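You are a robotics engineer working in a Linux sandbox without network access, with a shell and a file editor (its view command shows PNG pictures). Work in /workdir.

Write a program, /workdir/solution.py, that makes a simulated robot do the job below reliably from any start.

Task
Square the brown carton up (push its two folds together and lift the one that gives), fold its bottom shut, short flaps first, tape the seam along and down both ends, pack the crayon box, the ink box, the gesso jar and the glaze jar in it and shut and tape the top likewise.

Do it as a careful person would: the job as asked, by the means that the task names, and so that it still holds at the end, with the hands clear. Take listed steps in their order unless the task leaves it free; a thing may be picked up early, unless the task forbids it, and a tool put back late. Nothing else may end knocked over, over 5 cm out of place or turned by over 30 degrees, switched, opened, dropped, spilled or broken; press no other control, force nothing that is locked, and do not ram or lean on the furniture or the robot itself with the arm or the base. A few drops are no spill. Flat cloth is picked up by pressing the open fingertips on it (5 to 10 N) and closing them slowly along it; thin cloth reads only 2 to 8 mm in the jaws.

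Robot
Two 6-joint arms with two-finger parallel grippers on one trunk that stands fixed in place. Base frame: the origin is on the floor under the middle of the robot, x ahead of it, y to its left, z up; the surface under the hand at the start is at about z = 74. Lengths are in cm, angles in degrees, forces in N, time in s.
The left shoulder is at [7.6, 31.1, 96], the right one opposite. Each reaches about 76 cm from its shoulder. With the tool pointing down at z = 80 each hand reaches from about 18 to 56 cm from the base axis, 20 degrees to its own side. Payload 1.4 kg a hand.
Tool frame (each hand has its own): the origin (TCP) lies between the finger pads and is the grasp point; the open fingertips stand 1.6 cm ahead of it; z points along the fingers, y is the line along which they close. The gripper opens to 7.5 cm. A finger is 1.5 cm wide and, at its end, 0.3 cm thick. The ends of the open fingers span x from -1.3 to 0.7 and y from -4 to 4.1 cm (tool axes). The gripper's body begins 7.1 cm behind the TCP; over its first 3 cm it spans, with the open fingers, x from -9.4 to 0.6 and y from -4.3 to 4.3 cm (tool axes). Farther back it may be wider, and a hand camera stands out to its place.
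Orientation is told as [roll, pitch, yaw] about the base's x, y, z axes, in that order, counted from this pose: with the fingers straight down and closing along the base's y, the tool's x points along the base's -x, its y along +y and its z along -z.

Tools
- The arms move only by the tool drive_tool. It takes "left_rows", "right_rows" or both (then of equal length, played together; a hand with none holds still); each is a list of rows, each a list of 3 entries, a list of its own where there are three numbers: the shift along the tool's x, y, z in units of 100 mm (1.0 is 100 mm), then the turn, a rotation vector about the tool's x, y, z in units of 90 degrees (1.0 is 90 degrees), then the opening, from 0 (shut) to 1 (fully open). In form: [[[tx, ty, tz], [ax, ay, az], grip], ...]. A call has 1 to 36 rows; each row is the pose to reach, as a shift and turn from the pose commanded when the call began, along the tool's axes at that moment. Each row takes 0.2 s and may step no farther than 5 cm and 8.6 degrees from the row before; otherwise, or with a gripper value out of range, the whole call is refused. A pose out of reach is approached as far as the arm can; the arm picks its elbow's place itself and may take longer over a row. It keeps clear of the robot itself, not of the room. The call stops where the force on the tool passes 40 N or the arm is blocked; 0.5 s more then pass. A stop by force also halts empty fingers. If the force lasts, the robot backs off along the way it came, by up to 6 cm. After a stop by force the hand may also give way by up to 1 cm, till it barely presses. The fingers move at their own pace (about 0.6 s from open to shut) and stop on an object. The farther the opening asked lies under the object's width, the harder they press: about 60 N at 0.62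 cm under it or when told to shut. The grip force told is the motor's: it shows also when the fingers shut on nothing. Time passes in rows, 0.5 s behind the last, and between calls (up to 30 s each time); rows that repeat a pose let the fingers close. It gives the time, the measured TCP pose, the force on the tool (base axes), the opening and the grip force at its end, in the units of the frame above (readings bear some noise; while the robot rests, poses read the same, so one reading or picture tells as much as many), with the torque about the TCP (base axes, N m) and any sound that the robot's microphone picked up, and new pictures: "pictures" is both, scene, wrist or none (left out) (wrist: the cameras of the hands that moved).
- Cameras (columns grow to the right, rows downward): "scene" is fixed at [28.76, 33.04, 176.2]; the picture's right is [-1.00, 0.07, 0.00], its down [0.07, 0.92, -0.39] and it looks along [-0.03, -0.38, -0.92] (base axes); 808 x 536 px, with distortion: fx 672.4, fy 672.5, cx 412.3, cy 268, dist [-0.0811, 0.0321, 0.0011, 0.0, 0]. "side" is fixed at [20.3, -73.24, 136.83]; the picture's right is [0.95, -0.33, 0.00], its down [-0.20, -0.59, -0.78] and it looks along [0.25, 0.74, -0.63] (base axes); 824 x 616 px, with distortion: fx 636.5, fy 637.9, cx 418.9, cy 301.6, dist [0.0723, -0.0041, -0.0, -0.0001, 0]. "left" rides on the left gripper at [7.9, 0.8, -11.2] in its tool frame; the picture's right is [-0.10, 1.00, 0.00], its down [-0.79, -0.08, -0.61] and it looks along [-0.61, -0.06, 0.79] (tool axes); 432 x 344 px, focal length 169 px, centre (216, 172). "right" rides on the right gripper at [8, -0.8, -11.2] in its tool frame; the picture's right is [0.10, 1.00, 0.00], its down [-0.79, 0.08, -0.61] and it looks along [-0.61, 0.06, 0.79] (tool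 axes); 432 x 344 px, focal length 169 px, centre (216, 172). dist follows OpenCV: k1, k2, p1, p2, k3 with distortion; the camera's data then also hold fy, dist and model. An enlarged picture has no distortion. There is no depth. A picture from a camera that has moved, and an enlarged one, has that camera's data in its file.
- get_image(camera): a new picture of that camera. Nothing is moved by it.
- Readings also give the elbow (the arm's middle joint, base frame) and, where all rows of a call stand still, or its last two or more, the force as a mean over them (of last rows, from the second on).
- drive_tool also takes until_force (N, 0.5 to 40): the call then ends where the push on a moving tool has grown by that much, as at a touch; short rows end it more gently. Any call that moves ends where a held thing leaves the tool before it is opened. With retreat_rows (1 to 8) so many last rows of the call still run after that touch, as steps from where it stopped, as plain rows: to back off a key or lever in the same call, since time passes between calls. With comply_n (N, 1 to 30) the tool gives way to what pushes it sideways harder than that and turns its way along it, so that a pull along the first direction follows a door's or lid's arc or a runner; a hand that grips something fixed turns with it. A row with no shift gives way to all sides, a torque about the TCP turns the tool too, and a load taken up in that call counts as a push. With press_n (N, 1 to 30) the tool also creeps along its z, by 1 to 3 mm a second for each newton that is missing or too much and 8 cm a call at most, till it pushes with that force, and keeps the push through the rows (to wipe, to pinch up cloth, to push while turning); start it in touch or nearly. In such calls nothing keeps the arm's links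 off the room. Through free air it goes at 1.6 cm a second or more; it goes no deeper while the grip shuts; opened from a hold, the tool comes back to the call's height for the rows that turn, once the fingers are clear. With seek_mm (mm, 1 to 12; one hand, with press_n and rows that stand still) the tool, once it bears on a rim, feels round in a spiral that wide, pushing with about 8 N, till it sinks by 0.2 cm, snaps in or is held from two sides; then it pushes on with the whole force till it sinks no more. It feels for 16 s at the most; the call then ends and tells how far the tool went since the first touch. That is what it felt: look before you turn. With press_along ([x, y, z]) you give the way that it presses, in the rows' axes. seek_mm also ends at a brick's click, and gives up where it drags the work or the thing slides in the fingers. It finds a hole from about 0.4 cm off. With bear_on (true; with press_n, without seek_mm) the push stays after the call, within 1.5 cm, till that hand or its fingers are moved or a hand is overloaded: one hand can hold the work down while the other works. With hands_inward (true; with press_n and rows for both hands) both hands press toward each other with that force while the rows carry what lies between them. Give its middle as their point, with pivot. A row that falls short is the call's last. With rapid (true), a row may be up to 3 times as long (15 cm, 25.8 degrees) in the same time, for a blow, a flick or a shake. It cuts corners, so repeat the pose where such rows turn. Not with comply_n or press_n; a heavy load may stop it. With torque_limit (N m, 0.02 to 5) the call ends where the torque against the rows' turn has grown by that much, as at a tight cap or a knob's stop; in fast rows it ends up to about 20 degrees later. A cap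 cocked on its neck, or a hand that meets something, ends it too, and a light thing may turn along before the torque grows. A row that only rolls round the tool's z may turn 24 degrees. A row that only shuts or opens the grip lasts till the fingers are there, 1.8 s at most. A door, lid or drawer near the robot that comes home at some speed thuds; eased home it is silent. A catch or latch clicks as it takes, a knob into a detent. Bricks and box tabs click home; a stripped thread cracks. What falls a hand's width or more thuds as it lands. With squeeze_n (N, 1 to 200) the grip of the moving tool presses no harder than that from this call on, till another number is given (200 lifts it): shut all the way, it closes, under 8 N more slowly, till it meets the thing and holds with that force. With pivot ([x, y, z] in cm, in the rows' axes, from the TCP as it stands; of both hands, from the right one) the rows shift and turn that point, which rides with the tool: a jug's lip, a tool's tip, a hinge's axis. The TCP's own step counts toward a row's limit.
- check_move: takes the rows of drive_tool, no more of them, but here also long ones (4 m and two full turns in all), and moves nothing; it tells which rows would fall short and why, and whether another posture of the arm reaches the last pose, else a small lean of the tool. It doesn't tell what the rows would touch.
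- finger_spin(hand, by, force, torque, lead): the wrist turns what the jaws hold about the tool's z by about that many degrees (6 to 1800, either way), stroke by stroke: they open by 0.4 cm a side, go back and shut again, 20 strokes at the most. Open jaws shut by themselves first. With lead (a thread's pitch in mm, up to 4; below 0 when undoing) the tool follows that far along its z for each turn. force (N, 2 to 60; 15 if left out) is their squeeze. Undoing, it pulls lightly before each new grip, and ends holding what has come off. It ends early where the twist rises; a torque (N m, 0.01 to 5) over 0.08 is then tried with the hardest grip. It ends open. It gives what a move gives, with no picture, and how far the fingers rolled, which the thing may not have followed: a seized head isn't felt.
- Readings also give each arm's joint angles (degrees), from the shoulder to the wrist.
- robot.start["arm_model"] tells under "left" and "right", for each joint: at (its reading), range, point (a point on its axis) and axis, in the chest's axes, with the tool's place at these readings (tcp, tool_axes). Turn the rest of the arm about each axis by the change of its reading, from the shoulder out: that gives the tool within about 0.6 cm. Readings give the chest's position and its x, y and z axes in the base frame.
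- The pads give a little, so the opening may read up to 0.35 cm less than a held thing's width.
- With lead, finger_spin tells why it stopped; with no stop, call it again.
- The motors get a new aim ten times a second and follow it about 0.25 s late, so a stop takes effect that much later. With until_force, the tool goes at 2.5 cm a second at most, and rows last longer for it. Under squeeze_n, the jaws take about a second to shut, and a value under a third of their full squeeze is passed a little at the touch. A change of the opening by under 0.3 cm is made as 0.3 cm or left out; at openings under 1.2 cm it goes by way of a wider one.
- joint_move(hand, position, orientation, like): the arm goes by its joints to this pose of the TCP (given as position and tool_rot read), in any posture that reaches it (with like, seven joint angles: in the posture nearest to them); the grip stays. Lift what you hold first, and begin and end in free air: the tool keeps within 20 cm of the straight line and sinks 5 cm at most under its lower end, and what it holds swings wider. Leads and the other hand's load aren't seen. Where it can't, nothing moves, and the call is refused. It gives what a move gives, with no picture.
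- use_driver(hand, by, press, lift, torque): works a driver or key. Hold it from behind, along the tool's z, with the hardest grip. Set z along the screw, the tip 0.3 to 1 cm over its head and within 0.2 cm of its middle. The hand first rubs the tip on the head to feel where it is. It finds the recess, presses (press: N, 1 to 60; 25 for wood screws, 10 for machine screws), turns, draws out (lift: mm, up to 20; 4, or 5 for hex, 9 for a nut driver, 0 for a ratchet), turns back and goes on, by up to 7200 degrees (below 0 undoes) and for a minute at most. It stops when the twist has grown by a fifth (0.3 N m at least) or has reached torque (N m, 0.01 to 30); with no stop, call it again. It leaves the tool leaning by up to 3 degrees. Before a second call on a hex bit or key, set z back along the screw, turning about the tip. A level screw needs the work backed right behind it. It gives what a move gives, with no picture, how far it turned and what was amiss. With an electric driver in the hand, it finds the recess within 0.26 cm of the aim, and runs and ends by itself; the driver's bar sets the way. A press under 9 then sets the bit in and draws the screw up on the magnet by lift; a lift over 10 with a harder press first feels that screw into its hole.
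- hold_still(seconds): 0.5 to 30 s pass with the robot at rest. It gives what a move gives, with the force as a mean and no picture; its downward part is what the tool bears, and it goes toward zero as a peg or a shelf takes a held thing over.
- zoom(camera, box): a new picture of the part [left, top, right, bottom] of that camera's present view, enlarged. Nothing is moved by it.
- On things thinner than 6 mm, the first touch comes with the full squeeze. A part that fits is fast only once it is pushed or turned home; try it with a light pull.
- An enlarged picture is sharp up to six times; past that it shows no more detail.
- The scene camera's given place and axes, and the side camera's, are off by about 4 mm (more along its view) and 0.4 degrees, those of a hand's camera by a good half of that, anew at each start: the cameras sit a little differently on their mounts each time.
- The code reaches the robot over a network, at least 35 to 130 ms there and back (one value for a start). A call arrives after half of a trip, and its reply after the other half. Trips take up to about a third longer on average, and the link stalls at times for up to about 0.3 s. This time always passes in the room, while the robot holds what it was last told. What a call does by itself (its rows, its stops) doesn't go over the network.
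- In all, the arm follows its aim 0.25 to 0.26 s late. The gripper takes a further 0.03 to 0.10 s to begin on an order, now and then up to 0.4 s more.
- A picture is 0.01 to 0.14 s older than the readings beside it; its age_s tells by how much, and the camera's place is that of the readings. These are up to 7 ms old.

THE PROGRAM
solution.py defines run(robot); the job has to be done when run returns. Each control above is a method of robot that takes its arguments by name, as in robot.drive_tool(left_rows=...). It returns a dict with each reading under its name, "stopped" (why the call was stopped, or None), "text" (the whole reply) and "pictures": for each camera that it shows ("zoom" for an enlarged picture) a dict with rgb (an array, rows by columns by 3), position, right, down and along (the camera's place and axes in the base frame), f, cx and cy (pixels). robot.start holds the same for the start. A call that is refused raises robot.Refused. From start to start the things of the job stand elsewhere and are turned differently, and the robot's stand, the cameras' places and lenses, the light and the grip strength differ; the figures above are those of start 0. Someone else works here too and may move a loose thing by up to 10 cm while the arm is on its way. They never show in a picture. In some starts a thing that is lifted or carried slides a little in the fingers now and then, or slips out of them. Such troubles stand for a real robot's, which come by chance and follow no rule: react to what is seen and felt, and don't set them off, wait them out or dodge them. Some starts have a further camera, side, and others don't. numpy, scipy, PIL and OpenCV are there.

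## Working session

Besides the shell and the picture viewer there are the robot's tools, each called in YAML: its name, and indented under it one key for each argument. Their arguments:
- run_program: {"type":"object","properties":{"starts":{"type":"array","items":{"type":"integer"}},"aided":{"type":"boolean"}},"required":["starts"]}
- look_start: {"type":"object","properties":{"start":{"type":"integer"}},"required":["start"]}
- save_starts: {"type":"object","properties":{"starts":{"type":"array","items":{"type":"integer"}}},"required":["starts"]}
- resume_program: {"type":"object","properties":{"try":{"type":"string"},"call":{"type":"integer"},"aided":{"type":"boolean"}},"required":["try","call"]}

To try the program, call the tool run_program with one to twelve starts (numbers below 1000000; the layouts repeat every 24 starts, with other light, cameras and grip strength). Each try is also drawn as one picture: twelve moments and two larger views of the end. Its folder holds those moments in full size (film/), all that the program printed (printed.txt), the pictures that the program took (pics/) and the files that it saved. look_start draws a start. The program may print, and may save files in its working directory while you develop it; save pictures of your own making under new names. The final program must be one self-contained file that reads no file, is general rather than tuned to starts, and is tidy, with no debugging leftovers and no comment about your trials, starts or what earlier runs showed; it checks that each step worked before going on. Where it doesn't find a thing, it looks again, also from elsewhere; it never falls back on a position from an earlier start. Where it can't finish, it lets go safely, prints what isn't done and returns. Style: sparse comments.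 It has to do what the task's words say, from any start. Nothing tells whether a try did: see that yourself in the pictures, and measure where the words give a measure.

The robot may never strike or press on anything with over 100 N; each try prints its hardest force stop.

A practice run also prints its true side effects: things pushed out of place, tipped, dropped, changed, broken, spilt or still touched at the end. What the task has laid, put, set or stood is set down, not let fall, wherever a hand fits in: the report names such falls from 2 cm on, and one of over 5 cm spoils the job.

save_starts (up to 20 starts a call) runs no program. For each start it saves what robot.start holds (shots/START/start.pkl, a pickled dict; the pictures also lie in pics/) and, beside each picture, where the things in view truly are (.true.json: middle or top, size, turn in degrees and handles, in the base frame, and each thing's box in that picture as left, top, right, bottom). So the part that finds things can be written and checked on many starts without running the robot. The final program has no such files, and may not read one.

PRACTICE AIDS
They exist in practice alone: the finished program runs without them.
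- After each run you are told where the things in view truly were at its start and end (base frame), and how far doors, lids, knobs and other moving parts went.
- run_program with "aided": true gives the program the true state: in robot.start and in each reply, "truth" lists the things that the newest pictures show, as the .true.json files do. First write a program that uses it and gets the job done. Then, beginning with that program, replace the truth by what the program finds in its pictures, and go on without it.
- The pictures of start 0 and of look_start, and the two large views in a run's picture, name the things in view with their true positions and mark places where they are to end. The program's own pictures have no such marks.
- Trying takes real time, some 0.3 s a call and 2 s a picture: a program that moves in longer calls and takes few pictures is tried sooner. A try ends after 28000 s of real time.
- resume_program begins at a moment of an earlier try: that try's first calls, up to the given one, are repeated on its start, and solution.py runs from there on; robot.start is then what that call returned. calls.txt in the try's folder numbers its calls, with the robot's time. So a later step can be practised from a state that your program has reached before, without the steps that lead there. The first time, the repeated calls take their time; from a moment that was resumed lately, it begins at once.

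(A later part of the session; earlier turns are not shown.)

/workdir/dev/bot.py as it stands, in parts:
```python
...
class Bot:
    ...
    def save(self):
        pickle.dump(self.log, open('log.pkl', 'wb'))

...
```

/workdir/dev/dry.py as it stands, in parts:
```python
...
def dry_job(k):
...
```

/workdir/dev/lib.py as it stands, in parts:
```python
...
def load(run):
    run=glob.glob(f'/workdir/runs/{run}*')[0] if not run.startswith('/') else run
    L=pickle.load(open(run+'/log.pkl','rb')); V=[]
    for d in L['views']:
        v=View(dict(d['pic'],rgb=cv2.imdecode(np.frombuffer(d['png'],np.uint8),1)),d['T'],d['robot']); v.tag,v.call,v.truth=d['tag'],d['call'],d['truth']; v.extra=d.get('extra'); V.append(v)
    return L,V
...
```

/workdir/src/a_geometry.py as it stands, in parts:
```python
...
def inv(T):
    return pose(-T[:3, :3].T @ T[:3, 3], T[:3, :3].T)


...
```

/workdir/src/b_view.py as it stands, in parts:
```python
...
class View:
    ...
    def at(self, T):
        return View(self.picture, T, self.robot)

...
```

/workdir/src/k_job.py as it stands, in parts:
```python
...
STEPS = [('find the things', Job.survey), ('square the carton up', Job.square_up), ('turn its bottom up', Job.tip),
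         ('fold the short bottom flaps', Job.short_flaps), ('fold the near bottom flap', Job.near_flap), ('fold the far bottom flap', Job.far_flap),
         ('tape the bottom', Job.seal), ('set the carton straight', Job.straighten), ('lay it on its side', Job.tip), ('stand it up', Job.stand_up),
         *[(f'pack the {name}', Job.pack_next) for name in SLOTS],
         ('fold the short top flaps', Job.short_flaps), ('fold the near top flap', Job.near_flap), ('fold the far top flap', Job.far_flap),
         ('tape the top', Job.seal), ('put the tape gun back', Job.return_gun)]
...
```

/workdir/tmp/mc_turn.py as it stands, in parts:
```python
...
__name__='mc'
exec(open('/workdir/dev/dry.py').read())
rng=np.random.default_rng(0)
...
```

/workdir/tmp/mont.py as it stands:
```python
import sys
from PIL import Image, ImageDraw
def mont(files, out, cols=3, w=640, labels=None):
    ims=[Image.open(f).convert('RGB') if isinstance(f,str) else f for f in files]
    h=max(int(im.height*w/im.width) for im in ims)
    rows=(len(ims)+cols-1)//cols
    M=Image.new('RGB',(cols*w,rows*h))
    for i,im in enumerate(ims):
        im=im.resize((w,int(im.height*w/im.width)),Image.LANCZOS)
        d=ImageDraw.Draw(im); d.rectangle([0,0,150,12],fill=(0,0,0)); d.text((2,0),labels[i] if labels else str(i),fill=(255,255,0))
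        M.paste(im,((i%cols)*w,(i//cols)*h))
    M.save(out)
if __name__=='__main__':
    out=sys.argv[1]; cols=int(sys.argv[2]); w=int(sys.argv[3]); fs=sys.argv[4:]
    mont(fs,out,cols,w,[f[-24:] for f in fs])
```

```bash
cd /workdir && cat src/j_pack.py; sed -n 1,120p src/g_fold.py
```

```text
# ---------------------------------------------------------------- packing

# The middle of what the pads hold a low thing by.
PAD = np.array([-0.3, 0, 0.6])
# For each thing its end of the carton, its row and the pitches of the hand that suit. The hand is nearly as long
# as the opening, so its pitch decides how far from the end the fingers come down.
SLOTS = {'crayon box': (1, 3.0, (25, 35, 15, 42)), 'ink box': (1, -2.8, (25, 35, 15, 42)),
         'gesso jar': (-1, 3.0, (18, 24, 12)), 'glaze jar': (-1, -3.0, (35, 39, 30))}
ENTRY = HEIGHT + FLAP + 1.7


def from_middle(pitch):
    return 1.45 + 0.15 * pitch


def grip_on(thing, heading, pitch, ahead=0.0, roll=0.0, skew=0.0):
    return level(ZERO, heading) @ tool([ahead, 0, max(1.85, thing.top - 1.1)], skew, pitch, roll, point=PAD)


def headings(thing):
    return (0, 180) if thing.spin else range(0, 360, 20)


class Packer(Taper):
    def slot(self, thing, pitch, up, row_share=1.0, back=0.0, x=None):
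        """The right hand with the thing at a height over its place in the carton."""
        end, row, _ = SLOTS[thing.name]
        floor = Thing.frame(self.carton, x) @ pose(2 * BOARD * EZ)
        place = level([row * row_share, end * (from_middle(pitch) - back), up], 90 * end)
        # The hand leans off the wall; less in the near row, or the wrist's motor would land on the far flap.
        return floor @ place @ grip_on(thing, 0, pitch, roll=(-11 if row > 0 else 3) * end * row_share)

    def packing_room(self, spot):
        x = np.r_[spot, self.table]
        slots = [self.slot(thing, SLOTS[thing.name][2][0], *where, x=x) for thing in self.loose for where in ((0, 1), (ENTRY, 0))]
        return self.merit('right', slots, [self.board()])

    def packing_spots(self):
        """Places where the right hand reaches into the carton and, if it can be, the left one its flaps."""
        def room(spot):
            rim = Thing.frame(self.carton, np.r_[spot, self.table]) @ pose((HEIGHT + BOARD) * EZ)
            return min(self.packing_room(spot), max(0.5, min(self.flap_tilt(rim, flap, [])[0] for flap in LONG)))
        return self.ranked(room, *PACKING)

    def packing_grip(self, thing, blocks, x=None):
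        """The room that the best grip to pack a thing with leaves, and that grip's heading and pitch."""
        ahead = lambda pitch: (from_middle(pitch) + thing.length / 2 + 0.7 - LENGTH / 2) * (thing.length > 6)
        options = [(heading, pitch, ahead(pitch)) for pitch in SLOTS[thing.name][2] for heading in headings(thing)]
        return best(options, lambda option: self.grip_room('right', thing, grip_on(thing, *option), blocks, x), 1.5)

    def bring_nearer(self, thing):
        """The left hand moves a thing to where the right one can take it."""
        blocks = self.neighbours(thing)
        reaches = [(0, 0, 0)] + bool(thing.spin) * list(product((0, -3), (0, 14, -14), (0, 25, -25)))
        options = [(heading, pitch, *reach) for reach in reaches for pitch in (20, 35, 5, 48) for heading in headings(thing)]
        pick = lambda: choose(options, lambda option: self.grip_room('left', thing, grip_on(thing, *option), blocks), 1, f'take the {thing.name}')
        self.grasp('left', thing, lambda: grip_on(thing, *pick()))
        # The jaws have turned the thing square to themselves.
        heading, pitch, ahead, roll, skew = pick()
        grip = grip_on(thing, heading, pitch, ahead, roll)
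        thing.x[2] += skew
        self.hold('left', thing, grip)
        self.lift('left')

        def room(x):
            free = min(block.gap(carried(thing.frame(x), thing.balls)) for block in blocks) - 1
            free = min(free, self.grip_room('left', thing, grip, blocks, x)) if free > 0 else free - 2
            return min(free, self.packing_grip(thing, blocks, x)[0]) if free > 0 else free - 2

        places = sorted(product(self.front + np.arange(2, 26, 3), np.arange(-6, 26, 3)), key=lambda p: norm(np.subtract(p, (40, 4))))
        turns = [yaw - heading for yaw in ((30, -120, 10, -100, 50, -140) if thing.spin else (-40, -80, 0))]
        places = [np.array([*p, turn, self.table]) for p in places for turn in turns]
        places = [x for x in places if self.inland(carried(thing.frame(x), thing.balls)).min() > 2.5]
        self.set_down('left', choose(places, room, 1.2, f'move the {thing.name}'))

    def pack(self, thing):
        rig, carton = self.rig, self.carton
        plan = lambda: self.packing_grip(thing, self.neighbours(thing))
        self.make_room(self.packing_room, PACKING, -0.5)
        self.see(thing)
        for least in (0.6, 0):
            if plan()[0] < least:
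                self.bring_nearer(thing)

        def pick_grip():
            room, option = plan()
            if room < -0.3:
                raise Trouble(f'the {thing.name} is out of reach')
            return grip_on(thing, *option)

        self.grasp('right', thing, pick_grip)
        pitch = plan()[1][1]
        slot = lambda *where: {'right': self.slot(thing, pitch, *where)}
        self.lift('right')
        self.hover(carton, lambda: slot(ENTRY, 0, 1.5))
        self.check_hold('right')
        way = [(ENTRY, 0, 1.5), (ENTRY - 2.5, 0, 1.5), (ENTRY - 4, 0), (ENTRY - 8, 0.2), (8, 0.4), (4.5, 1), (2, 1), (0.2, 1)]
        done = 1
        try:
            for done in range(2, len(way) + 1):
                rig.glide(slot(*way[done - 2]), slot(*way[done - 1]), cm=0.8, deg=3, rest=1)
                lag = rig.tcp('right')[2, 3] - rig.aim('right')[2, 3]
                note('down', way[done - 1], at(inv(rig.aim('right')) @ rig.tcp('right'), PAD) - PAD, lag, rig.width('right'))
                if lag > 1.3:
                    break
            if way[done - 1][0] + lag > 4.8:
                raise Trouble(f'the {thing.name} does not go into the carton')
            self.check_hold('right')
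            self.let_go('right', (thing.width + 1.1) / SPAN)
        finally:
            rig.glide(*[slot(*where) for where in way[:done][::-1]], cm=1.3)
        if self.inside(thing):
            self.loose.remove(thing)
        else:
            thing.x[:2] = carton.x[:2]
            self.find_fallen(thing)


# ---------------------------------------------------------------- squaring, turning and folding

# The corner of the shut fingertips that leads when a hand leans outward.
LEAD = {side: np.array([0.6, -0.3 * sign, 1.6]) for side, sign in SIGN.items()}
TIP_CORNER = 0.28
# Card springs back less the longer it has been held bent.
CREASE = 8.0
# Where the carton is best placed for each kind of work, and at what yaws.
FOLDING, TAPING, PACKING = ((44, -18), (0, 8)), ((41, -16), (45, 50, 40, 35)), ((39, -21), (10, 15, 20))
note = lambda *a: None


class Folder(Bench):
    fold_trim, taped = 0.3, False

    def push(self, side, T, force, point):
        return self.rig.arm[side].pushing(T, (force, point))

    def square(self):
        """Squeezes the two folds together, follows the right one up and bends it well past square."""
        rig, carton = self.rig, self.carton
        first, error = (2.0 if carton.x[4] < 7 else carton.x[4]), dict.fromkeys(SIGN, 0.0)
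        left_fold = lambda: level(np.r_[carton.x[:2], self.table], carton.x[2]) @ pose((LENGTH + WIDTH * cos(first)) / 2 * EY)

        def fold(side, corner):
            if side == 'left':
                return np.array([0, np.interp(corner, [10, 90], [0, 0.3]), np.interp(corner, [70, 105], [0.42, 0.55])])
            wall = WIDTH - np.interp(corner, [20, 60], [0, 0.4])
            return np.array([0, -LENGTH - wall * cos(corner), BOARD + wall * sin(corner) + self.fold_trim])

        def finger(side, W, corner, out, up, stance):
            along, lean, pitch = stance
            lean += np.interp(corner, [70, 105], [0, 42 - lean]) * (side == 'left')
            p = fold(side, corner) + [along, SIGN[side] * out, up + error[side]]
            return W @ pose(p, rot(EX, -SIGN[side] * lean)) @ tool(ZERO, pitch=pitch, point=LEAD[side])

        def choose_stance():
            blocks, places = self.neighbours(carton), ((first, 1, 0), (first, 1, 8), (75, 0, 0))
            room = lambda stance: min(self.merit(side, [finger(side, left_fold(), *place, stance) for place in places], blocks) for side in SIGN)
            return choose([(along, lean, pitch) for lean in (28, 22) for pitch in (23, 35) for along in (0, -2, 2, -4, 4)],
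                          room, 0.3, 'take the folds')

        def squeezing(W, corner, most=16.0):
            diagonal = fold('left', corner) - fold('right', corner)
            moment = min(12 + corner, 70)
            force = min(most, moment * norm(diagonal) / (LENGTH * WIDTH * sin(corner))) * unit(diagonal)
            if corner > 100:
                way = unit(unit(diagonal) + np.interp(corner, [100, 125], [0, 1]) * (np.array([0, 0.3, -1]) - unit(diagonal)))
                force = way * moment / WIDTH / (way @ [0, sin(corner), cos(corner)])
            forces = {'left': -force[1] * EY, 'right': force}
            return {side: self.push(side, finger(side, W, corner, 0, 0, stance), W[:3, :3] @ forces[side], LEAD[side]) for side in SIGN}

        def tip(side):
            return at(inv(W) @ rig.tcp(side), LEAD[side]) - error[side] * EZ

        rig.grip = dict.fromkeys(SIGN, 0.0)
        self.hover(carton, lambda: {side: finger(side, left_fold(), first, 1, 8, choose_stance()) for side in SIGN})
        W, stance = left_fold(), choose_stance()
        beside = lambda out, up: {side: finger(side, W, first, out, up, stance) for side in SIGN}
        rig.glide(beside(1, 3), beside(1, 0.8), cm=1.5)
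        low = [side for side in SIGN if fold(side, first)[2] < 2]
        for depth in (0.3, 0.1):
            sunk = {side: finger(side, W, first, 1, TIP_CORNER - depth - fold(side, first)[2], stance) for side in low}
            rig.glide({side: self.push(side, sunk[side], -3 * EZ, LEAD[side]) for side in low}, cm=0.4, rest=1)
            error.update({side: error[side] + tip(side)[2] - TIP_CORNER for side in low})
            note('touch', error, rig.now['left_contact_force'], rig.now['right_contact_force'])
        rig.glide(beside(1, 0.5))
        trims = rig.settle(beside(0.6, 0), LEAD)
        note('settled', tip('left'), tip('right'), trims)
        rig.glide({side: moved(T, trims[side]) for side, T in beside(-0.8, 0).items()}, cm=0.3, rest=1)
        note('touching', tip('left'), tip('right'))
        W = W @ pose(EY * np.mean([tip(side)[1] - fold(side, first)[1] for side in SIGN]))
        half = max(first, 45)
        corners = [first] + [a for a in (3, 4, 5, 6, 7, 8.5, 10, 13, 16, 20, 24, 28, 32, 36, 40, 45) if a > first]
        opening = [squeezing(W, first, 4)] + [squeezing(W, a, min(16, 9 + a)) for a in corners]
        rig.glide(*opening, cm=0.7, rest=1)
        slack = norm(tip('left') - tip('right')) - norm(fold('left', half) - fold('right', half))
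        note('slack', slack)
        if not -4.5 < slack < 1.4:
            rig.glide(*(opening[::-2] if slack > 0 else []), beside(1.5, 0.5), cm=1)
            self.fold_trim += 0.2 if slack > 0 else -0.25
            raise Trouble('the carton did not give' if slack > 0 else 'a fingertip slipped off its fold')
        x, y, _ = self.spots(True)[0]
        goal = level([x, min(y + LENGTH / 2, W[1, 3] - 5 * (first < 45)), self.table])
        carton.x[:5] = x, goal[1, 3] - LENGTH / 2, 0, self.table, 90
        rig.glide(*[squeezing(moved(blend(W, goal, s), 0.6 * EZ), half) for s in np.linspace(0, 1, 8)], cm=1, deg=3)
        rig.glide(*[squeezing(goal, a) for a in np.linspace(half, 105, 24)], cm=1, rest=1)
        rig.glide(*[{'left': finger('left', goal, 105, out, up, stance)} for out, up in ((0.5, 0.3), (5, 5), (10, 9))], cm=1.5)
        rig.glide(*[{'right': squeezing(goal, a)['right']} for a in np.linspace(105, 135, 14)], cm=1)
        rig.wait(CREASE)
        back = [blend(finger('right', goal, a, 0, 0, stance), squeezing(goal, a)['right'], (a - 85) / 75) for a in np.linspace(135, 85, 16)]
        rig.glide(*[{'right': T} for T in back + [finger('right', goal, 75, 2, 2, stance)]], cm=1.2)

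    def turn(self, goals, tipping):
        """Takes the carton between two fingertips to one of the goals (x, y, yaw), if told so tipping it away from the robot."""
        rig, carton = self.rig, self.carton
        outline = at(inv(carton.frame()), carton.shape().edges)
        balance = (cos(carton.x[5:]).mean() - cos(carton.lower).mean()) * 1.25 * EZ
        hold = balance if not tipping else balance - 4.2 * carton.frame()[:3, :3].T @ rot(EZ, carton.x[2]) @ EX
        squeeze, blocks = 7 if tipping or self.taped else 5, self.neighbours(carton)
        # Set askew, the fingertips are nearer on a turned carton, and keep an untaped one from folding flat again.
        askew = 0.06 * carton.x[2] * (not tipping) if self.taped else 0.2 * carton.lying + 0.03 * (90 - carton.x[4])
        inward, walls = unit([askew * self.taped, LENGTH / 2, 0]), [Touched(carton.shape())]

        def hand(side, goal, stance, s, out, lift, force=0.0):
            (pitch, last_pitch), lean, swing = stance
            x, y, yaw = carton.x[:3] + s * (goal - carton.x[:3])
            R = rot(EZ, yaw) @ rot(EY, 90 * s * tipping) @ rot(EZ, -carton.x[2]) @ carton.frame()[:3, :3]
            K, sign = pose([x, y, self.table - (outline @ R[2]).min() + lift], R), SIGN[side]
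            p = hold + sign * np.array([askew, LENGTH / 2 + BOARD + out, 0])
            T = tool(at(K, p), yaw * (1 - swing), pitch + s * (last_pitch - pitch), -sign * lean, sign * 12, LEAD[side])
            return self.push(side, T, -sign * force * R @ inward, LEAD[side])

        def stance(side, goal):
            pitches = [(62, -5), (62, 5), (55, 5), (70, 15), (62, 20), (62, 30)] if tipping else [(30, 30), (45, 45), (15, 15), (45, 20), (20, 45)]
            places = [(0, 4, 4), (0, 3, 0), (1, 3, 0)] + [(s, 0, 0.7, squeeze) for s in np.linspace(0, 1, 5)]
            room = lambda stance: min(self.merit(side, [hand(side, goal, stance, *place) for place in places], blocks),
                                      self.merit(side, [hand(side, goal, stance, 0, 1.4, 0)], walls))
```

```bash
cd /workdir && cat dev/tail.py; sed -n 140,175p runs/074_start419/calls.txt | cut -c1-220; cat dev/dry.py | head -120
```

```text
# ================= development harness =================
import pickle, base64, zlib, time as _time, traceback
np.set_printoptions(suppress=True, precision=2, linewidth=200, legacy='1.25')


class Recorder:
    def __init__(self, robot, base):
        self.robot, self.count, self.Refused, self.start = robot, base, robot.Refused, robot.start
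        self.truth, self.log, self.views, self.marks, self.notes = {}, [], [], {}, []
        self.time = 0
        self.take(robot.start, 'start', {})

    def take(self, r, name, kw):
        for t in r.get('truth', []):
            self.truth[t['name'].replace('brown carton ', '')] = dict(t, call=self.count)
        self.time = r.get('time', self.time)
        self.log.append(dict({k: v for k, v in r.items() if k not in ('pictures', 'truth')}, call=self.count, name=name))

    def __getattr__(self, name):
        def call(**kw):
            r = getattr(self.robot, name)(**kw)
            self.count += 1
            self.take(r, name, kw)
            if r.get('stopped'):
                say('STOP', r['stopped'][:140])
            if 'thud' in str(r.get('heard', '')):
                say('THUD', name)
            return r
        return call


def keep(view, tag, extra=None):
    pic = {k: v for k, v in view.picture.items() if k != 'rgb'}
    REC.views.append(dict(pic=pic, png=cv2.imencode('.jpg', view.rgb, [1, 97])[1].tobytes(), T=view.T, robot=view.robot, tag=tag, call=REC.count, truth=dict(REC.truth), extra=extra))


def say(*a):
    REC.notes.append(' '.join(map(str, [f'#{REC.count} t{REC.time:.0f}', *[('%.2f' % x if isinstance(x, float) else x) for x in a]])))


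def freeze(o, memo):
    if isinstance(o, Recorder): return ('$robot',)
    if isinstance(o, View): return ('$view', {k: v for k, v in o.picture.items() if k != 'rgb'}, o.rgb.shape)
    if isinstance(o, (Bench, Rig, Arm, Thing)):
        if id(o) in memo: return ('$ref', memo[id(o)])
        memo[id(o)] = len(memo)
        return ('$obj', type(o).__name__, memo[id(o)], {k: freeze(v, memo) for k, v in o.__dict__.items() if k not in ('solids', 'play')})
    if isinstance(o, dict): return {k: freeze(v, memo) for k, v in o.items() if k not in ('pictures', 'truth')}
    if isinstance(o, list) or isinstance(o, tuple) and any(isinstance(v, Thing) for v in o): return [freeze(v, memo) for v in o]
    return o


def thaw(o, memo, fresh):
    if isinstance(o, tuple) and o and isinstance(o[0], str) and o[0][0] == '$':
        if o[0] == '$robot': return REC
        if o[0] == '$view': return View(dict(o[1], rgb=np.zeros(o[2], np.uint8)))
        if o[0] == '$ref': return memo[o[1]]
        cls = Job if o[1] == 'Job' else type(fresh[o[3]['name']]) if 'name' in o[3] else globals()[o[1]]
        obj = memo[o[2]] = cls.__new__(cls)
        if 'name' in o[3]: obj.__dict__.update(fresh[o[3]['name']].__dict__)
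        obj.__dict__.update({k: thaw(v, memo, fresh) for k, v in o[3].items() if not ('name' in o[3] and k in ('steps',))})
        return obj
    if isinstance(o, dict): return {k: thaw(v, memo, fresh) for k, v in o.items()}
    if isinstance(o, list): return [thaw(v, memo, fresh) for v in o]
    return o


def true_state(thing):
    T = REC.truth
    if thing.name == 'carton':
        out = []
        if 'left wall' in T and 'right wall' in T:
            a, b = (np.array(T[n]['centre']) for n in ('left wall', 'right wall'))
            out += ['true', (a + b) / 2, 'axis', np.array(T['left wall']['axis']), 'age', REC.count - min(T['left wall']['call'], T['right wall']['call'])]
        if 'left wall' in T: out += ['corner', T['left wall']['now']]
        if 'brown carton' in T: out += ['yaw', T['brown carton']['yaw'], 'tilt', T['brown carton']['tilt']]
        out += [{n.replace(' flap', ''): int(t['now']) for n, t in T.items() if 'flap' in n and abs(t['now']) > 3}]
        return out
    t = T.get({'tape gun': 'red tape gun'}.get(thing.name, thing.name))
    if not t: return []
    if thing.name == 'tape gun': return ['handle', at(thing.frame(), HANDLE)[:2], 'true', np.array(t['handles'][0]), t['yaw'], t.get('tilt')]
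    return ['true', np.array(t['centre']), t['yaw'], t.get('tilt')]


def instrument():
    fit, see, view, inspect = Thing.fit, Bench.see, Rig.view, Bench.inspect

    def fit2(self, *a, **k):
        x, q = fit(self, *a, **k); self.last_quality = q
        if q < FOUND: say('  poor fit', self.name, x, q)
        return x, q

    def see2(self, thing, *a, **k):
        views = see(self, thing, *a, **k)
        say('  see', thing.name, thing.x, 'q', float(thing.last_quality), len(views), *true_state(thing))
        REC.marks.setdefault('seen', []).append((REC.count, thing.name, thing.x.copy(), getattr(thing, 'lying', None), np.array(getattr(thing, 'lower', 0)), [v.call for v in views if hasattr(v, 'call')]))
        return views

    def view2(self, camera, *a, **k):
        v = view(self, camera, *a, **k); v.call = REC.count
        if REC.keeping: keep(v, camera)
        return v
    Thing.fit, Bench.see, Rig.view = fit2, see2, view2
    globals()['note'] = lambda *a: say('   .', *[{k: np.round(v, 2) for k, v in x.items()} if isinstance(x, dict) else x for x in a])
    globals()['print'] = lambda *a: say('PRINT', *a)


def run(robot):
    global REC
    import builtins
    REC = Recorder(robot, BASE)
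    instrument()
    if STATE:
        fresh = [Carton(), tape_gun(), Leaflet(), *[w[0] for w in goods()]]
        job = thaw(pickle.loads(zlib.decompress(base64.b64decode(STATE))), {}, {t.name: t for t in fresh})
        job.__dict__.setdefault('held', {}); job.rig.__dict__.setdefault('aims', {}); job.rig.__dict__.setdefault('weight', dict.fromkeys(SIGN, (ZERO, ZERO)))
    else:
        job = Job(REC)
    t0 = _time.time()
    try:
        for k in range(FIRST, min(LAST + 1, len(STEPS))):
            REC.marks[k] = (REC.count, zlib.compress(pickle.dumps(freeze(job, {}))))
            REC.keeping = k > 0
            say('==', k, STEPS[k][0])
            STEPS[k][1](job)
            if k == 0: say('table', job.table, 'front', job.front, 'leaflet', job.leaflet.x, *[(t.name[:4], t.x[:3].round(1).tolist()) for t in [job.carton, job.gun] + job.loose])
        REC.marks[k + 1] = (REC.count, zlib.compress(pickle.dumps(freeze(job, {}))))
        if 'extra' in globals(): extra(job)
        builtins.print('ok', REC.count, int(REC.time), int(_time.time() - t0))
    except Exception as e:
        say(traceback.format_exc()[-900:]); builtins.print('FAILED', k, repr(e))
    finally:
        pickle.dump(dict(log=REC.log, views=REC.views, marks=REC.marks), open('log.pkl', 'wb'))
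        open('notes.txt', 'w').write('\n'.join(REC.notes) + '\n')
140 374.8 s zoom
141 374.9 s zoom
142 374.9 s zoom
143 385.2 s drive_tool
144 389.2 s drive_tool
145 389.3 s zoom
146 389.4 s zoom
147 392.2 s drive_tool
148 393.6 s drive_tool
149 394.5 s drive_tool
150 395.7 s drive_tool
151 399.9 s drive_tool
152 400.9 s drive_tool
153 402.0 s drive_tool
154 403.8 s drive_tool
155 404.8 s drive_tool
156 411.0 s drive_tool
157 411.0 s zoom
158 411.1 s zoom
159 413.7 s drive_tool
160 415.0 s drive_tool
161 416.0 s drive_tool
162 417.3 s drive_tool
163 419.3 s drive_tool
164 420.9 s drive_tool
165 427.1 s drive_tool
166 431.0 s drive_tool
167 433.6 s hold_still
168 433.6 s zoom
169 436.2 s drive_tool
170 437.0 s joint_move
171 439.8 s drive_tool
172 440.6 s joint_move
173 440.6 s zoom
174 440.7 s zoom
175 440.7 s zoom
"""Kinematic dry run: dry.py LAST layouts..."""
exec(open('/workdir/dev/lib.py').read())
import traceback
START=pickle.load(open('/workdir/shots/0/start.pkl','rb')); LAY=pickle.load(open('/workdir/tmp/layouts.pkl','rb'))
class Fake:
    class Refused(Exception): pass
    start=START
    def __init__(self): self.rows=0; self.calls=0
choose0=choose
def dry_job(k):
    f=Fake(); j=Job(f); rig=j.rig; j.worst={}; j.stage=0; j.trace=[]
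    j.table,j.front,j.right=LAY[k]['table'],LAY[k]['front'],LAY[k].get('right',LAY[k]['x']['tape gun'][1]-4)
    for t in [j.carton,j.gun,j.leaflet]+j.loose: t.x=LAY[k]['x'][t.name].copy()
    ly=j.leaflet.x[1]; j.mat=np.array([[j.front,ly-36],[j.front+36,ly+37.5]]); j.right=ly-36
    rig.sent={s:rig.arm[s].to_readings(PARK[s]) for s in SIGN}; rig.free=dict(PARK); rig.aims=dict(PARK); rig.grip=dict.fromkeys(SIGN,0.0)
    rig.tcp=lambda s:rig.free[s]; rig.fake_width={}
    rig.width=lambda s:max(rig.grip[s]*SPAN,rig.fake_width.get(s,0.3))
    rig.wait=lambda s:None
    def note(key,v,info=''):
        key=(j.stage,key)
        if key not in j.worst or v<j.worst[key][0]: j.worst[key]=(v,info)
    def play(steps,**o):
        n=len(steps); f.rows+=n+3; f.calls+=1; rig.heard='rip'+'snap'*(sys._getframe(2).f_locals.get('out',0)>=6)
        who=[fr.name for fr in traceback.extract_stack()[-5:-1]]
        for i,step in enumerate(steps):
            for s,T in step.items():
                rig.free[s]=rig.aims[s]=T; q=rig.arm[s].joints(T); note('margin '+s[0],rig.arm[s].margin(q),[q.round().tolist(),who[-3:]])
            if i%2==0 or i==n-1:
                B={s:rig.balls(s) for s in SIGN}; note('arms',ball_gap(B['left'],B['right']),who[-2:])
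                for s in step:
                    note('leaflet',j.board().gap(B[s]),who[-3:]); note('trunk',min(b.gap(B[s][:-5]) for b in TRUNK)); U=rig.balls(s,False); note('table',(U[14:,2]-U[14:,3]).min()-j.table+0.3,who[-3:])
                    if not set(who[-3:-1])&{'grasp','let_go','slide_gun','settle','jaws','set_down','lift'}:
                        for t in j.loose+[j.gun]:
                            if t not in [h[0] for h in j.held.values()]: note(t.name[:4],j.shapes(t).gap(B[s]),who[-3:])
                    if who[-2]=='travel' or 'leave_carton' in who: note('carton',j.shapes(j.carton).gap(B[s][B[s][:,3]>1.05]),who[-4:])
        j.trace.append((j.stage,dict(rig.free),dict(rig.grip),j.carton.x.copy()))
    cache={}
    def shapes(t):
        key=(t.name,tuple(t.x),getattr(t,'lying',0),str(getattr(t,'lower',0)))
        if key not in cache: cache[key]=t.shape()
        return cache[key]
    j.shapes=shapes
    rig.play=play; j.see=lambda *a,**k:[]; j.look=lambda *a,**k:[]
    j.inspect=lambda *a,**k:j.look_round(j.carton.shape().middle,28)
    j.inside=lambda t:(1,j.park('left'),j.watch('right',np.r_[j.carton.x[:2],j.table],bearing(rig.arm['right'].base-np.r_[j.carton.x[:2],0]),(3,10)),note('peer',2-norm(rig.camera_pose('right')[:2,3]-j.carton.x[:2])/4)); j.seam_taped=lambda:(j.inspect(),j.watch('right',at(j.carton.rim(),-END*EY),j.carton.x[2]-135,(45,55,35),45),note('end',unit(rig.camera_pose('right')[:3,3]-at(j.carton.rim(),-11*EY))@-j.carton.rim()[:3,1]))
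    turn=j.turn; j.turn=lambda g,t:(j.grasps.append('lturn%d'%j.stage) if not t and j.stage!=7 else 0,turn(g,t))
    j.fake=f; j.gauge_gun=lambda:None
    grasp=j.grasp
    def grasp2(side,thing,grip):
        rig.fake_width[side]=thing.width; j.grasps.append(side[0]+':'+thing.name[:3]); return grasp(side,thing,grip)
    unload=j.unload
    def unload2(side):
        unload(side); rig.fake_width[side]=0.3
    j.grasp,j.unload=grasp2,unload2; j.grasps=[]
    sd=j.set_down
    def sd2(side,x=None):
        if side=='left': j.grasps.append('l>%d,%d(%d)'%(x[0],x[1],j.inland(x)))
        return sd(side,x)
    j.set_down=sd2
    def choose2(options,merit,enough,what):
        o=choose0(options,merit,enough,what)
        if what!='look': note(what,merit(o),np.round(np.hstack(o),0).astype(int).tolist() if not isinstance(o,np.ndarray) or o.ndim==1 else '')
        return o
    globals()['choose']=choose2
    # no softness here: the aim is the pose
    for s in SIGN: rig.arm[s].pushing=lambda T,*l:T
    j.achieve=lambda act,done,*k:(act(),j.inspect() if 'tip' in done.__qualname__ else done())
    return j
def report(j,limits={'end':0.2,'margin l':4,'margin r':4,'arms':1.5,'table':0.3}):
    for (st,key),(v,info) in j.worst.items():
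        if v<limits.get(key,0.3): print('    stage',st,key,'%.1f'%v,info)
if __name__=='__main__':
    last=int(sys.argv[1])
    for k in map(int,sys.argv[2:] or LAY):
        j=dry_job(k); t0=time.time()
        if os.path.exists('/workdir/dev/dry_patch.py'): exec(open('/workdir/dev/dry_patch.py').read())
        try:
            spots=[]
            for j.stage in range(1,min(last+1,len(STEPS))):
                STEPS[j.stage][1](j)
                if j.stage in (2,5,9,16): spots.append(j.carton.x[:3].round().astype(int).tolist())
        except Trouble as e: print('  TROUBLE',j.stage,e)
        print(k,'calls',j.fake.calls,'time %.0f'%(j.fake.rows*0.2),'cpu %.0f'%(time.time()-t0),str(spots).replace(' ',''),*[g for g in j.grasps if g[0]=='l']); report(j)
```

```bash
cd /workdir && cat > tmp/gpath.py <<'E'
exec(open('/workdir/dev/dry.py').read().split("if __name__")[0])
def run1(k):
    j=dry_job(k); out=[]
    play=j.rig.play
    def play2(steps,**o):
        who=[fr.name for fr in traceback.extract_stack()[-6:-1]]
        if 'right' in j.held and j.held['right'][0] is j.gun and 'travel' in who and 'right' in steps[0]:
            G=[s['right']@inv(j.held['right'][1]) for s in steps]
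            out.append((j.stage,who[-4:-2],len(G),[(*at(g,j.gun.weight[1]).round().astype(int).tolist(),int(np.degrees(np.arccos(g[2,2])))) for g in G[::max(1,len(G)//6)]]))
        play(steps,**o)
    j.rig.play=play2
    for j.stage in range(1,7): STEPS[j.stage][1](j)
    print(k,'home',j.gun_home[:3].round(),'dock',j.gun.x[:3].round(),'carton',j.carton.x[:3].round(),'front',round(j.front))
    for o in out: print('   ',*o[1:2],o[2],str(o[3]).replace(' ',''))
for k in map(int,sys.argv[1:]): run1(k)
E
for a in "0 1 2" "3 5 11" "7 9 13" "17 20 23"; do python3 tmp/gpath.py $a > tmp/gp_${a%% *}.txt & done; wait; cat tmp/gp_*.txt; nproc
python3 - <<'E'
exec(open('/workdir/dev/lib.py').read())
L,V=load('074_start419')
ims=[]
for v in V:
    if v.call in (157,158,173,174,175): ims.append(Image.fromarray(v.rgb).resize((640,480)))
print(len(ims))
W=Image.new('RGB',(1920,960))
for i,im in enumerate(ims): W.paste(im,(640*(i%3),480*(i//3)))
W.save('/workdir/tmp/ov.png')
E
```

```text
0 home [ 50. -46.  -4.] dock [ 44. -42.  24.] carton [ 37. -22.  35.] front 23
    ['tape', 'hover'] 33 [(44,-44,86,5),(49,-42,95,34),(48,-41,101,54),(45,-42,107,75),(43,-44,113,92),(51,-49,111,99),(51,-42,100,92)]
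    ['sd2', 'set_down'] 32 [(39,-25,115,89),(41,-27,110,81),(44,-31,107,69),(48,-37,105,54),(50,-47,102,38),(48,-55,97,20),(42,-44,85,0)]
1 home [ 53. -46.  -4.] dock [ 46. -39.  36.] carton [ 41. -16.  45.] front 33
    ['tape', 'hover'] 29 [(46,-41,86,5),(51,-40,93,29),(51,-38,98,46),(50,-38,103,63),(49,-39,108,79),(49,-40,114,92),(53,-37,107,92),(57,-32,98,90)]
    ['sd2', 'set_down'] 32 [(43,-19,114,89),(45,-23,109,81),(48,-27,106,69),(50,-34,103,54),(52,-44,101,38),(51,-51,96,20),(44,-41,85,0)]
2 home [ 60. -46.   4.] dock [ 52. -39.  36.] carton [ 46. -16.  50.] front 38
    ['tape', 'hover'] 30 [(52,-43,86,5),(55,-47,91,35),(57,-52,97,63),(59,-53,100,80),(60,-45,98,82),(62,-36,98,86)]
    ['sd2', 'set_down'] 32 [(48,-19,114,89),(50,-23,109,82),(52,-27,106,70),(55,-33,104,55),(57,-43,101,38),(57,-51,96,20),(51,-42,84,0)]
17 home [ 54. -45.   0.] dock [ 47. -40.  36.] carton [ 41. -16.  45.] front 33
    ['tape', 'hover'] 30 [(47,-42,86,5),(53,-40,94,34),(52,-39,101,55),(50,-39,107,75),(49,-40,114,92),(54,-36,106,92)]
    ['sd2', 'set_down'] 29 [(43,-18,114,89),(43,-21,110,83),(43,-23,107,74),(44,-26,105,63),(46,-31,105,51),(47,-36,102,36),(47,-40,92,15),(45,-43,85,0)]
20 home [ 51. -44.  -4.] dock [ 42. -39.  24.] carton [ 41. -16.  45.] front 28
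    ['tape', 'hover'] 30 [(41,-42,85,5),(45,-47,90,35),(48,-53,96,63),(50,-53,99,80),(52,-45,98,83),(55,-37,97,87)]
    ['sd2', 'set_down'] 33 [(43,-19,114,89),(45,-23,109,82),(46,-27,106,71),(48,-34,103,56),(50,-43,101,40),(48,-54,99,24),(42,-44,86,4)]
3 home [ 54. -40.  -0.] dock [ 49. -35.  36.] carton [ 41. -16.  45.] front 33
    ['tape', 'hover'] 29 [(48,-38,86,5),(51,-42,90,29),(52,-47,94,53),(54,-53,100,75),(54,-49,100,82),(55,-43,99,84),(56,-37,98,87),(57,-32,98,90)]
    ['sd2', 'set_down'] 32 [(43,-18,115,89),(45,-21,110,81),(48,-24,106,70),(52,-30,104,54),(55,-39,102,38),(55,-47,96,20),(47,-38,85,0)]
5 home [ 48. -48.  -2.] dock [ 42. -43.  24.] carton [ 40. -16.  45.] front 28
    ['tape', 'hover'] 30 [(42,-45,87,5),(49,-43,95,34),(49,-41,101,55),(48,-40,107,75),(47,-41,114,92),(53,-37,106,92)]
    ['sd2', 'set_down'] 31 [(42,-19,115,89),(42,-22,109,82),(42,-25,106,71),(43,-30,104,58),(44,-36,103,43),(43,-42,94,20),(40,-45,85,0)]
11 home [ 63. -51.  -5.] dock [ 50. -46.  30.] carton [ 42. -16.  45.] front 34
    ['tape', 'hover'] 32 [(50,-48,86,5),(56,-45,94,34),(55,-41,97,54),(56,-41,99,74),(58,-41,102,90),(62,-42,109,100),(58,-32,98,90)]
    ['sd2', 'set_down'] 30 [(44,-18,114,89),(45,-22,109,82),(46,-25,107,70),(48,-31,106,56),(50,-39,105,41),(50,-45,93,15)]
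7 home [ 49. -50.   0.] dock [ 41. -45.  36.] carton [ 40. -16.  45.] front 27
    ['tape', 'hover'] 32 [(42,-48,86,5),(49,-47,93,35),(50,-44,96,55),(51,-44,98,74),(55,-43,102,90),(60,-42,109,100),(56,-32,98,90)]
    ['sd2', 'set_down'] 29 [(42,-19,114,88),(42,-23,110,83),(43,-26,107,74),(43,-30,105,64),(43,-35,104,53),(44,-41,102,38),(42,-46,92,16),(40,-47,85,0)]
9 home [ 56. -41.   2.] dock [ 50. -36.  36.] carton [ 42. -16.  45.] front 34
    ['tape', 'hover'] 29 [(50,-39,86,6),(52,-43,90,29),(54,-47,95,53),(55,-53,100,75),(56,-49,100,82),(56,-43,99,84),(57,-37,98,87),(58,-32,98,90)]
    ['sd2', 'set_down'] 32 [(44,-18,115,89),(46,-21,110,81),(49,-25,106,70),(53,-30,104,54),(56,-39,102,38),(57,-47,97,20),(49,-38,85,0)]
13 home [ 50. -45.   0.] dock [ 43. -40.  36.] carton [ 41. -16.  45.] front 29
    ['tape', 'hover'] 30 [(43,-42,86,5),(50,-41,94,35),(49,-40,100,55),(49,-40,106,75),(48,-41,114,92),(54,-37,106,92)]
    ['sd2', 'set_down'] 32 [(43,-19,115,88),(45,-23,109,81),(47,-29,105,69),(49,-36,103,54),(50,-45,100,38),(48,-53,95,21),(41,-42,85,0)]
2
5/workdir/tmp/gpath.py:9: RuntimeWarning: invalid value encountered in arccos
  out.append((j.stage,who[-4:-2],len(G),[(*at(g,j.gun.weight[1]).round().astype(int).tolist(),int(np.degrees(np.arccos(g[2,2])))) for g in G[::max(1,len(G)//6)]]))
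Traceback (most recent call last):
  File "/workdir/tmp/gpath.py", line 15, in <module>
    for k in map(int,sys.argv[1:]): run1(k)
                                    ~~~~^^^
  File "/workdir/tmp/gpath.py", line 12, in run1
    for j.stage in range(1,7): STEPS[j.stage][1](j)
                               ~~~~~~~~~~~~~~~~~^^^
  File "/workdir/src/k_job.py", line 82, in seal
    self.achieve(self.tape, self.seam_taped, 8)
    ~~~~~~~~~~~~^^^^^^^^^^^^^^^^^^^^^^^^^^^^^^^
  File "<string>", line 67, in <lambda>
  File "/workdir/src/i_tape.py", line 162, in tape
    self.set_down('right')
    ~~~~~~~~~~~~~^^^^^^^^^
  File "<string>", line 58, in sd2
  File "/workdir/src/h_hold.py", line 78, in set_down
    self.travel(side, moved(T, 8 * EZ))
    ~~~~~~~~~~~^^^^^^^^^^^^^^^^^^^^^^^^
  File "/workdir/src/f_bench.py", line 114, in travel
    self.rig.travel(side, T, self.blocks())
    ~~~~~~~~~~~~~~~^^^^^^^^^^^^^^^^^^^^^^^^
  File "/workdir/src/c_rig.py", line 156, in travel
    self.play([{side: T} for T in path + path[-1:]])
    ~~~~~~~~~^^^^^^^^^^^^^^^^^^^^^^^^^^^^^^^^^^^^^^^
  File "/workdir/tmp/gpath.py", line 9, in play2
    out.append((j.stage,who[-4:-2],len(G),[(*at(g,j.gun.weight[1]).round().astype(int).tolist(),int(np.degrees(np.arccos(g[2,2])))) for g in G[::max(1,len(G)//6)]]))
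                                                                                                ~~~^^^^^^^^^^^^^^^^^^^^^^^^^^^^^^^
ValueError: cannot convert float NaN to integer
```

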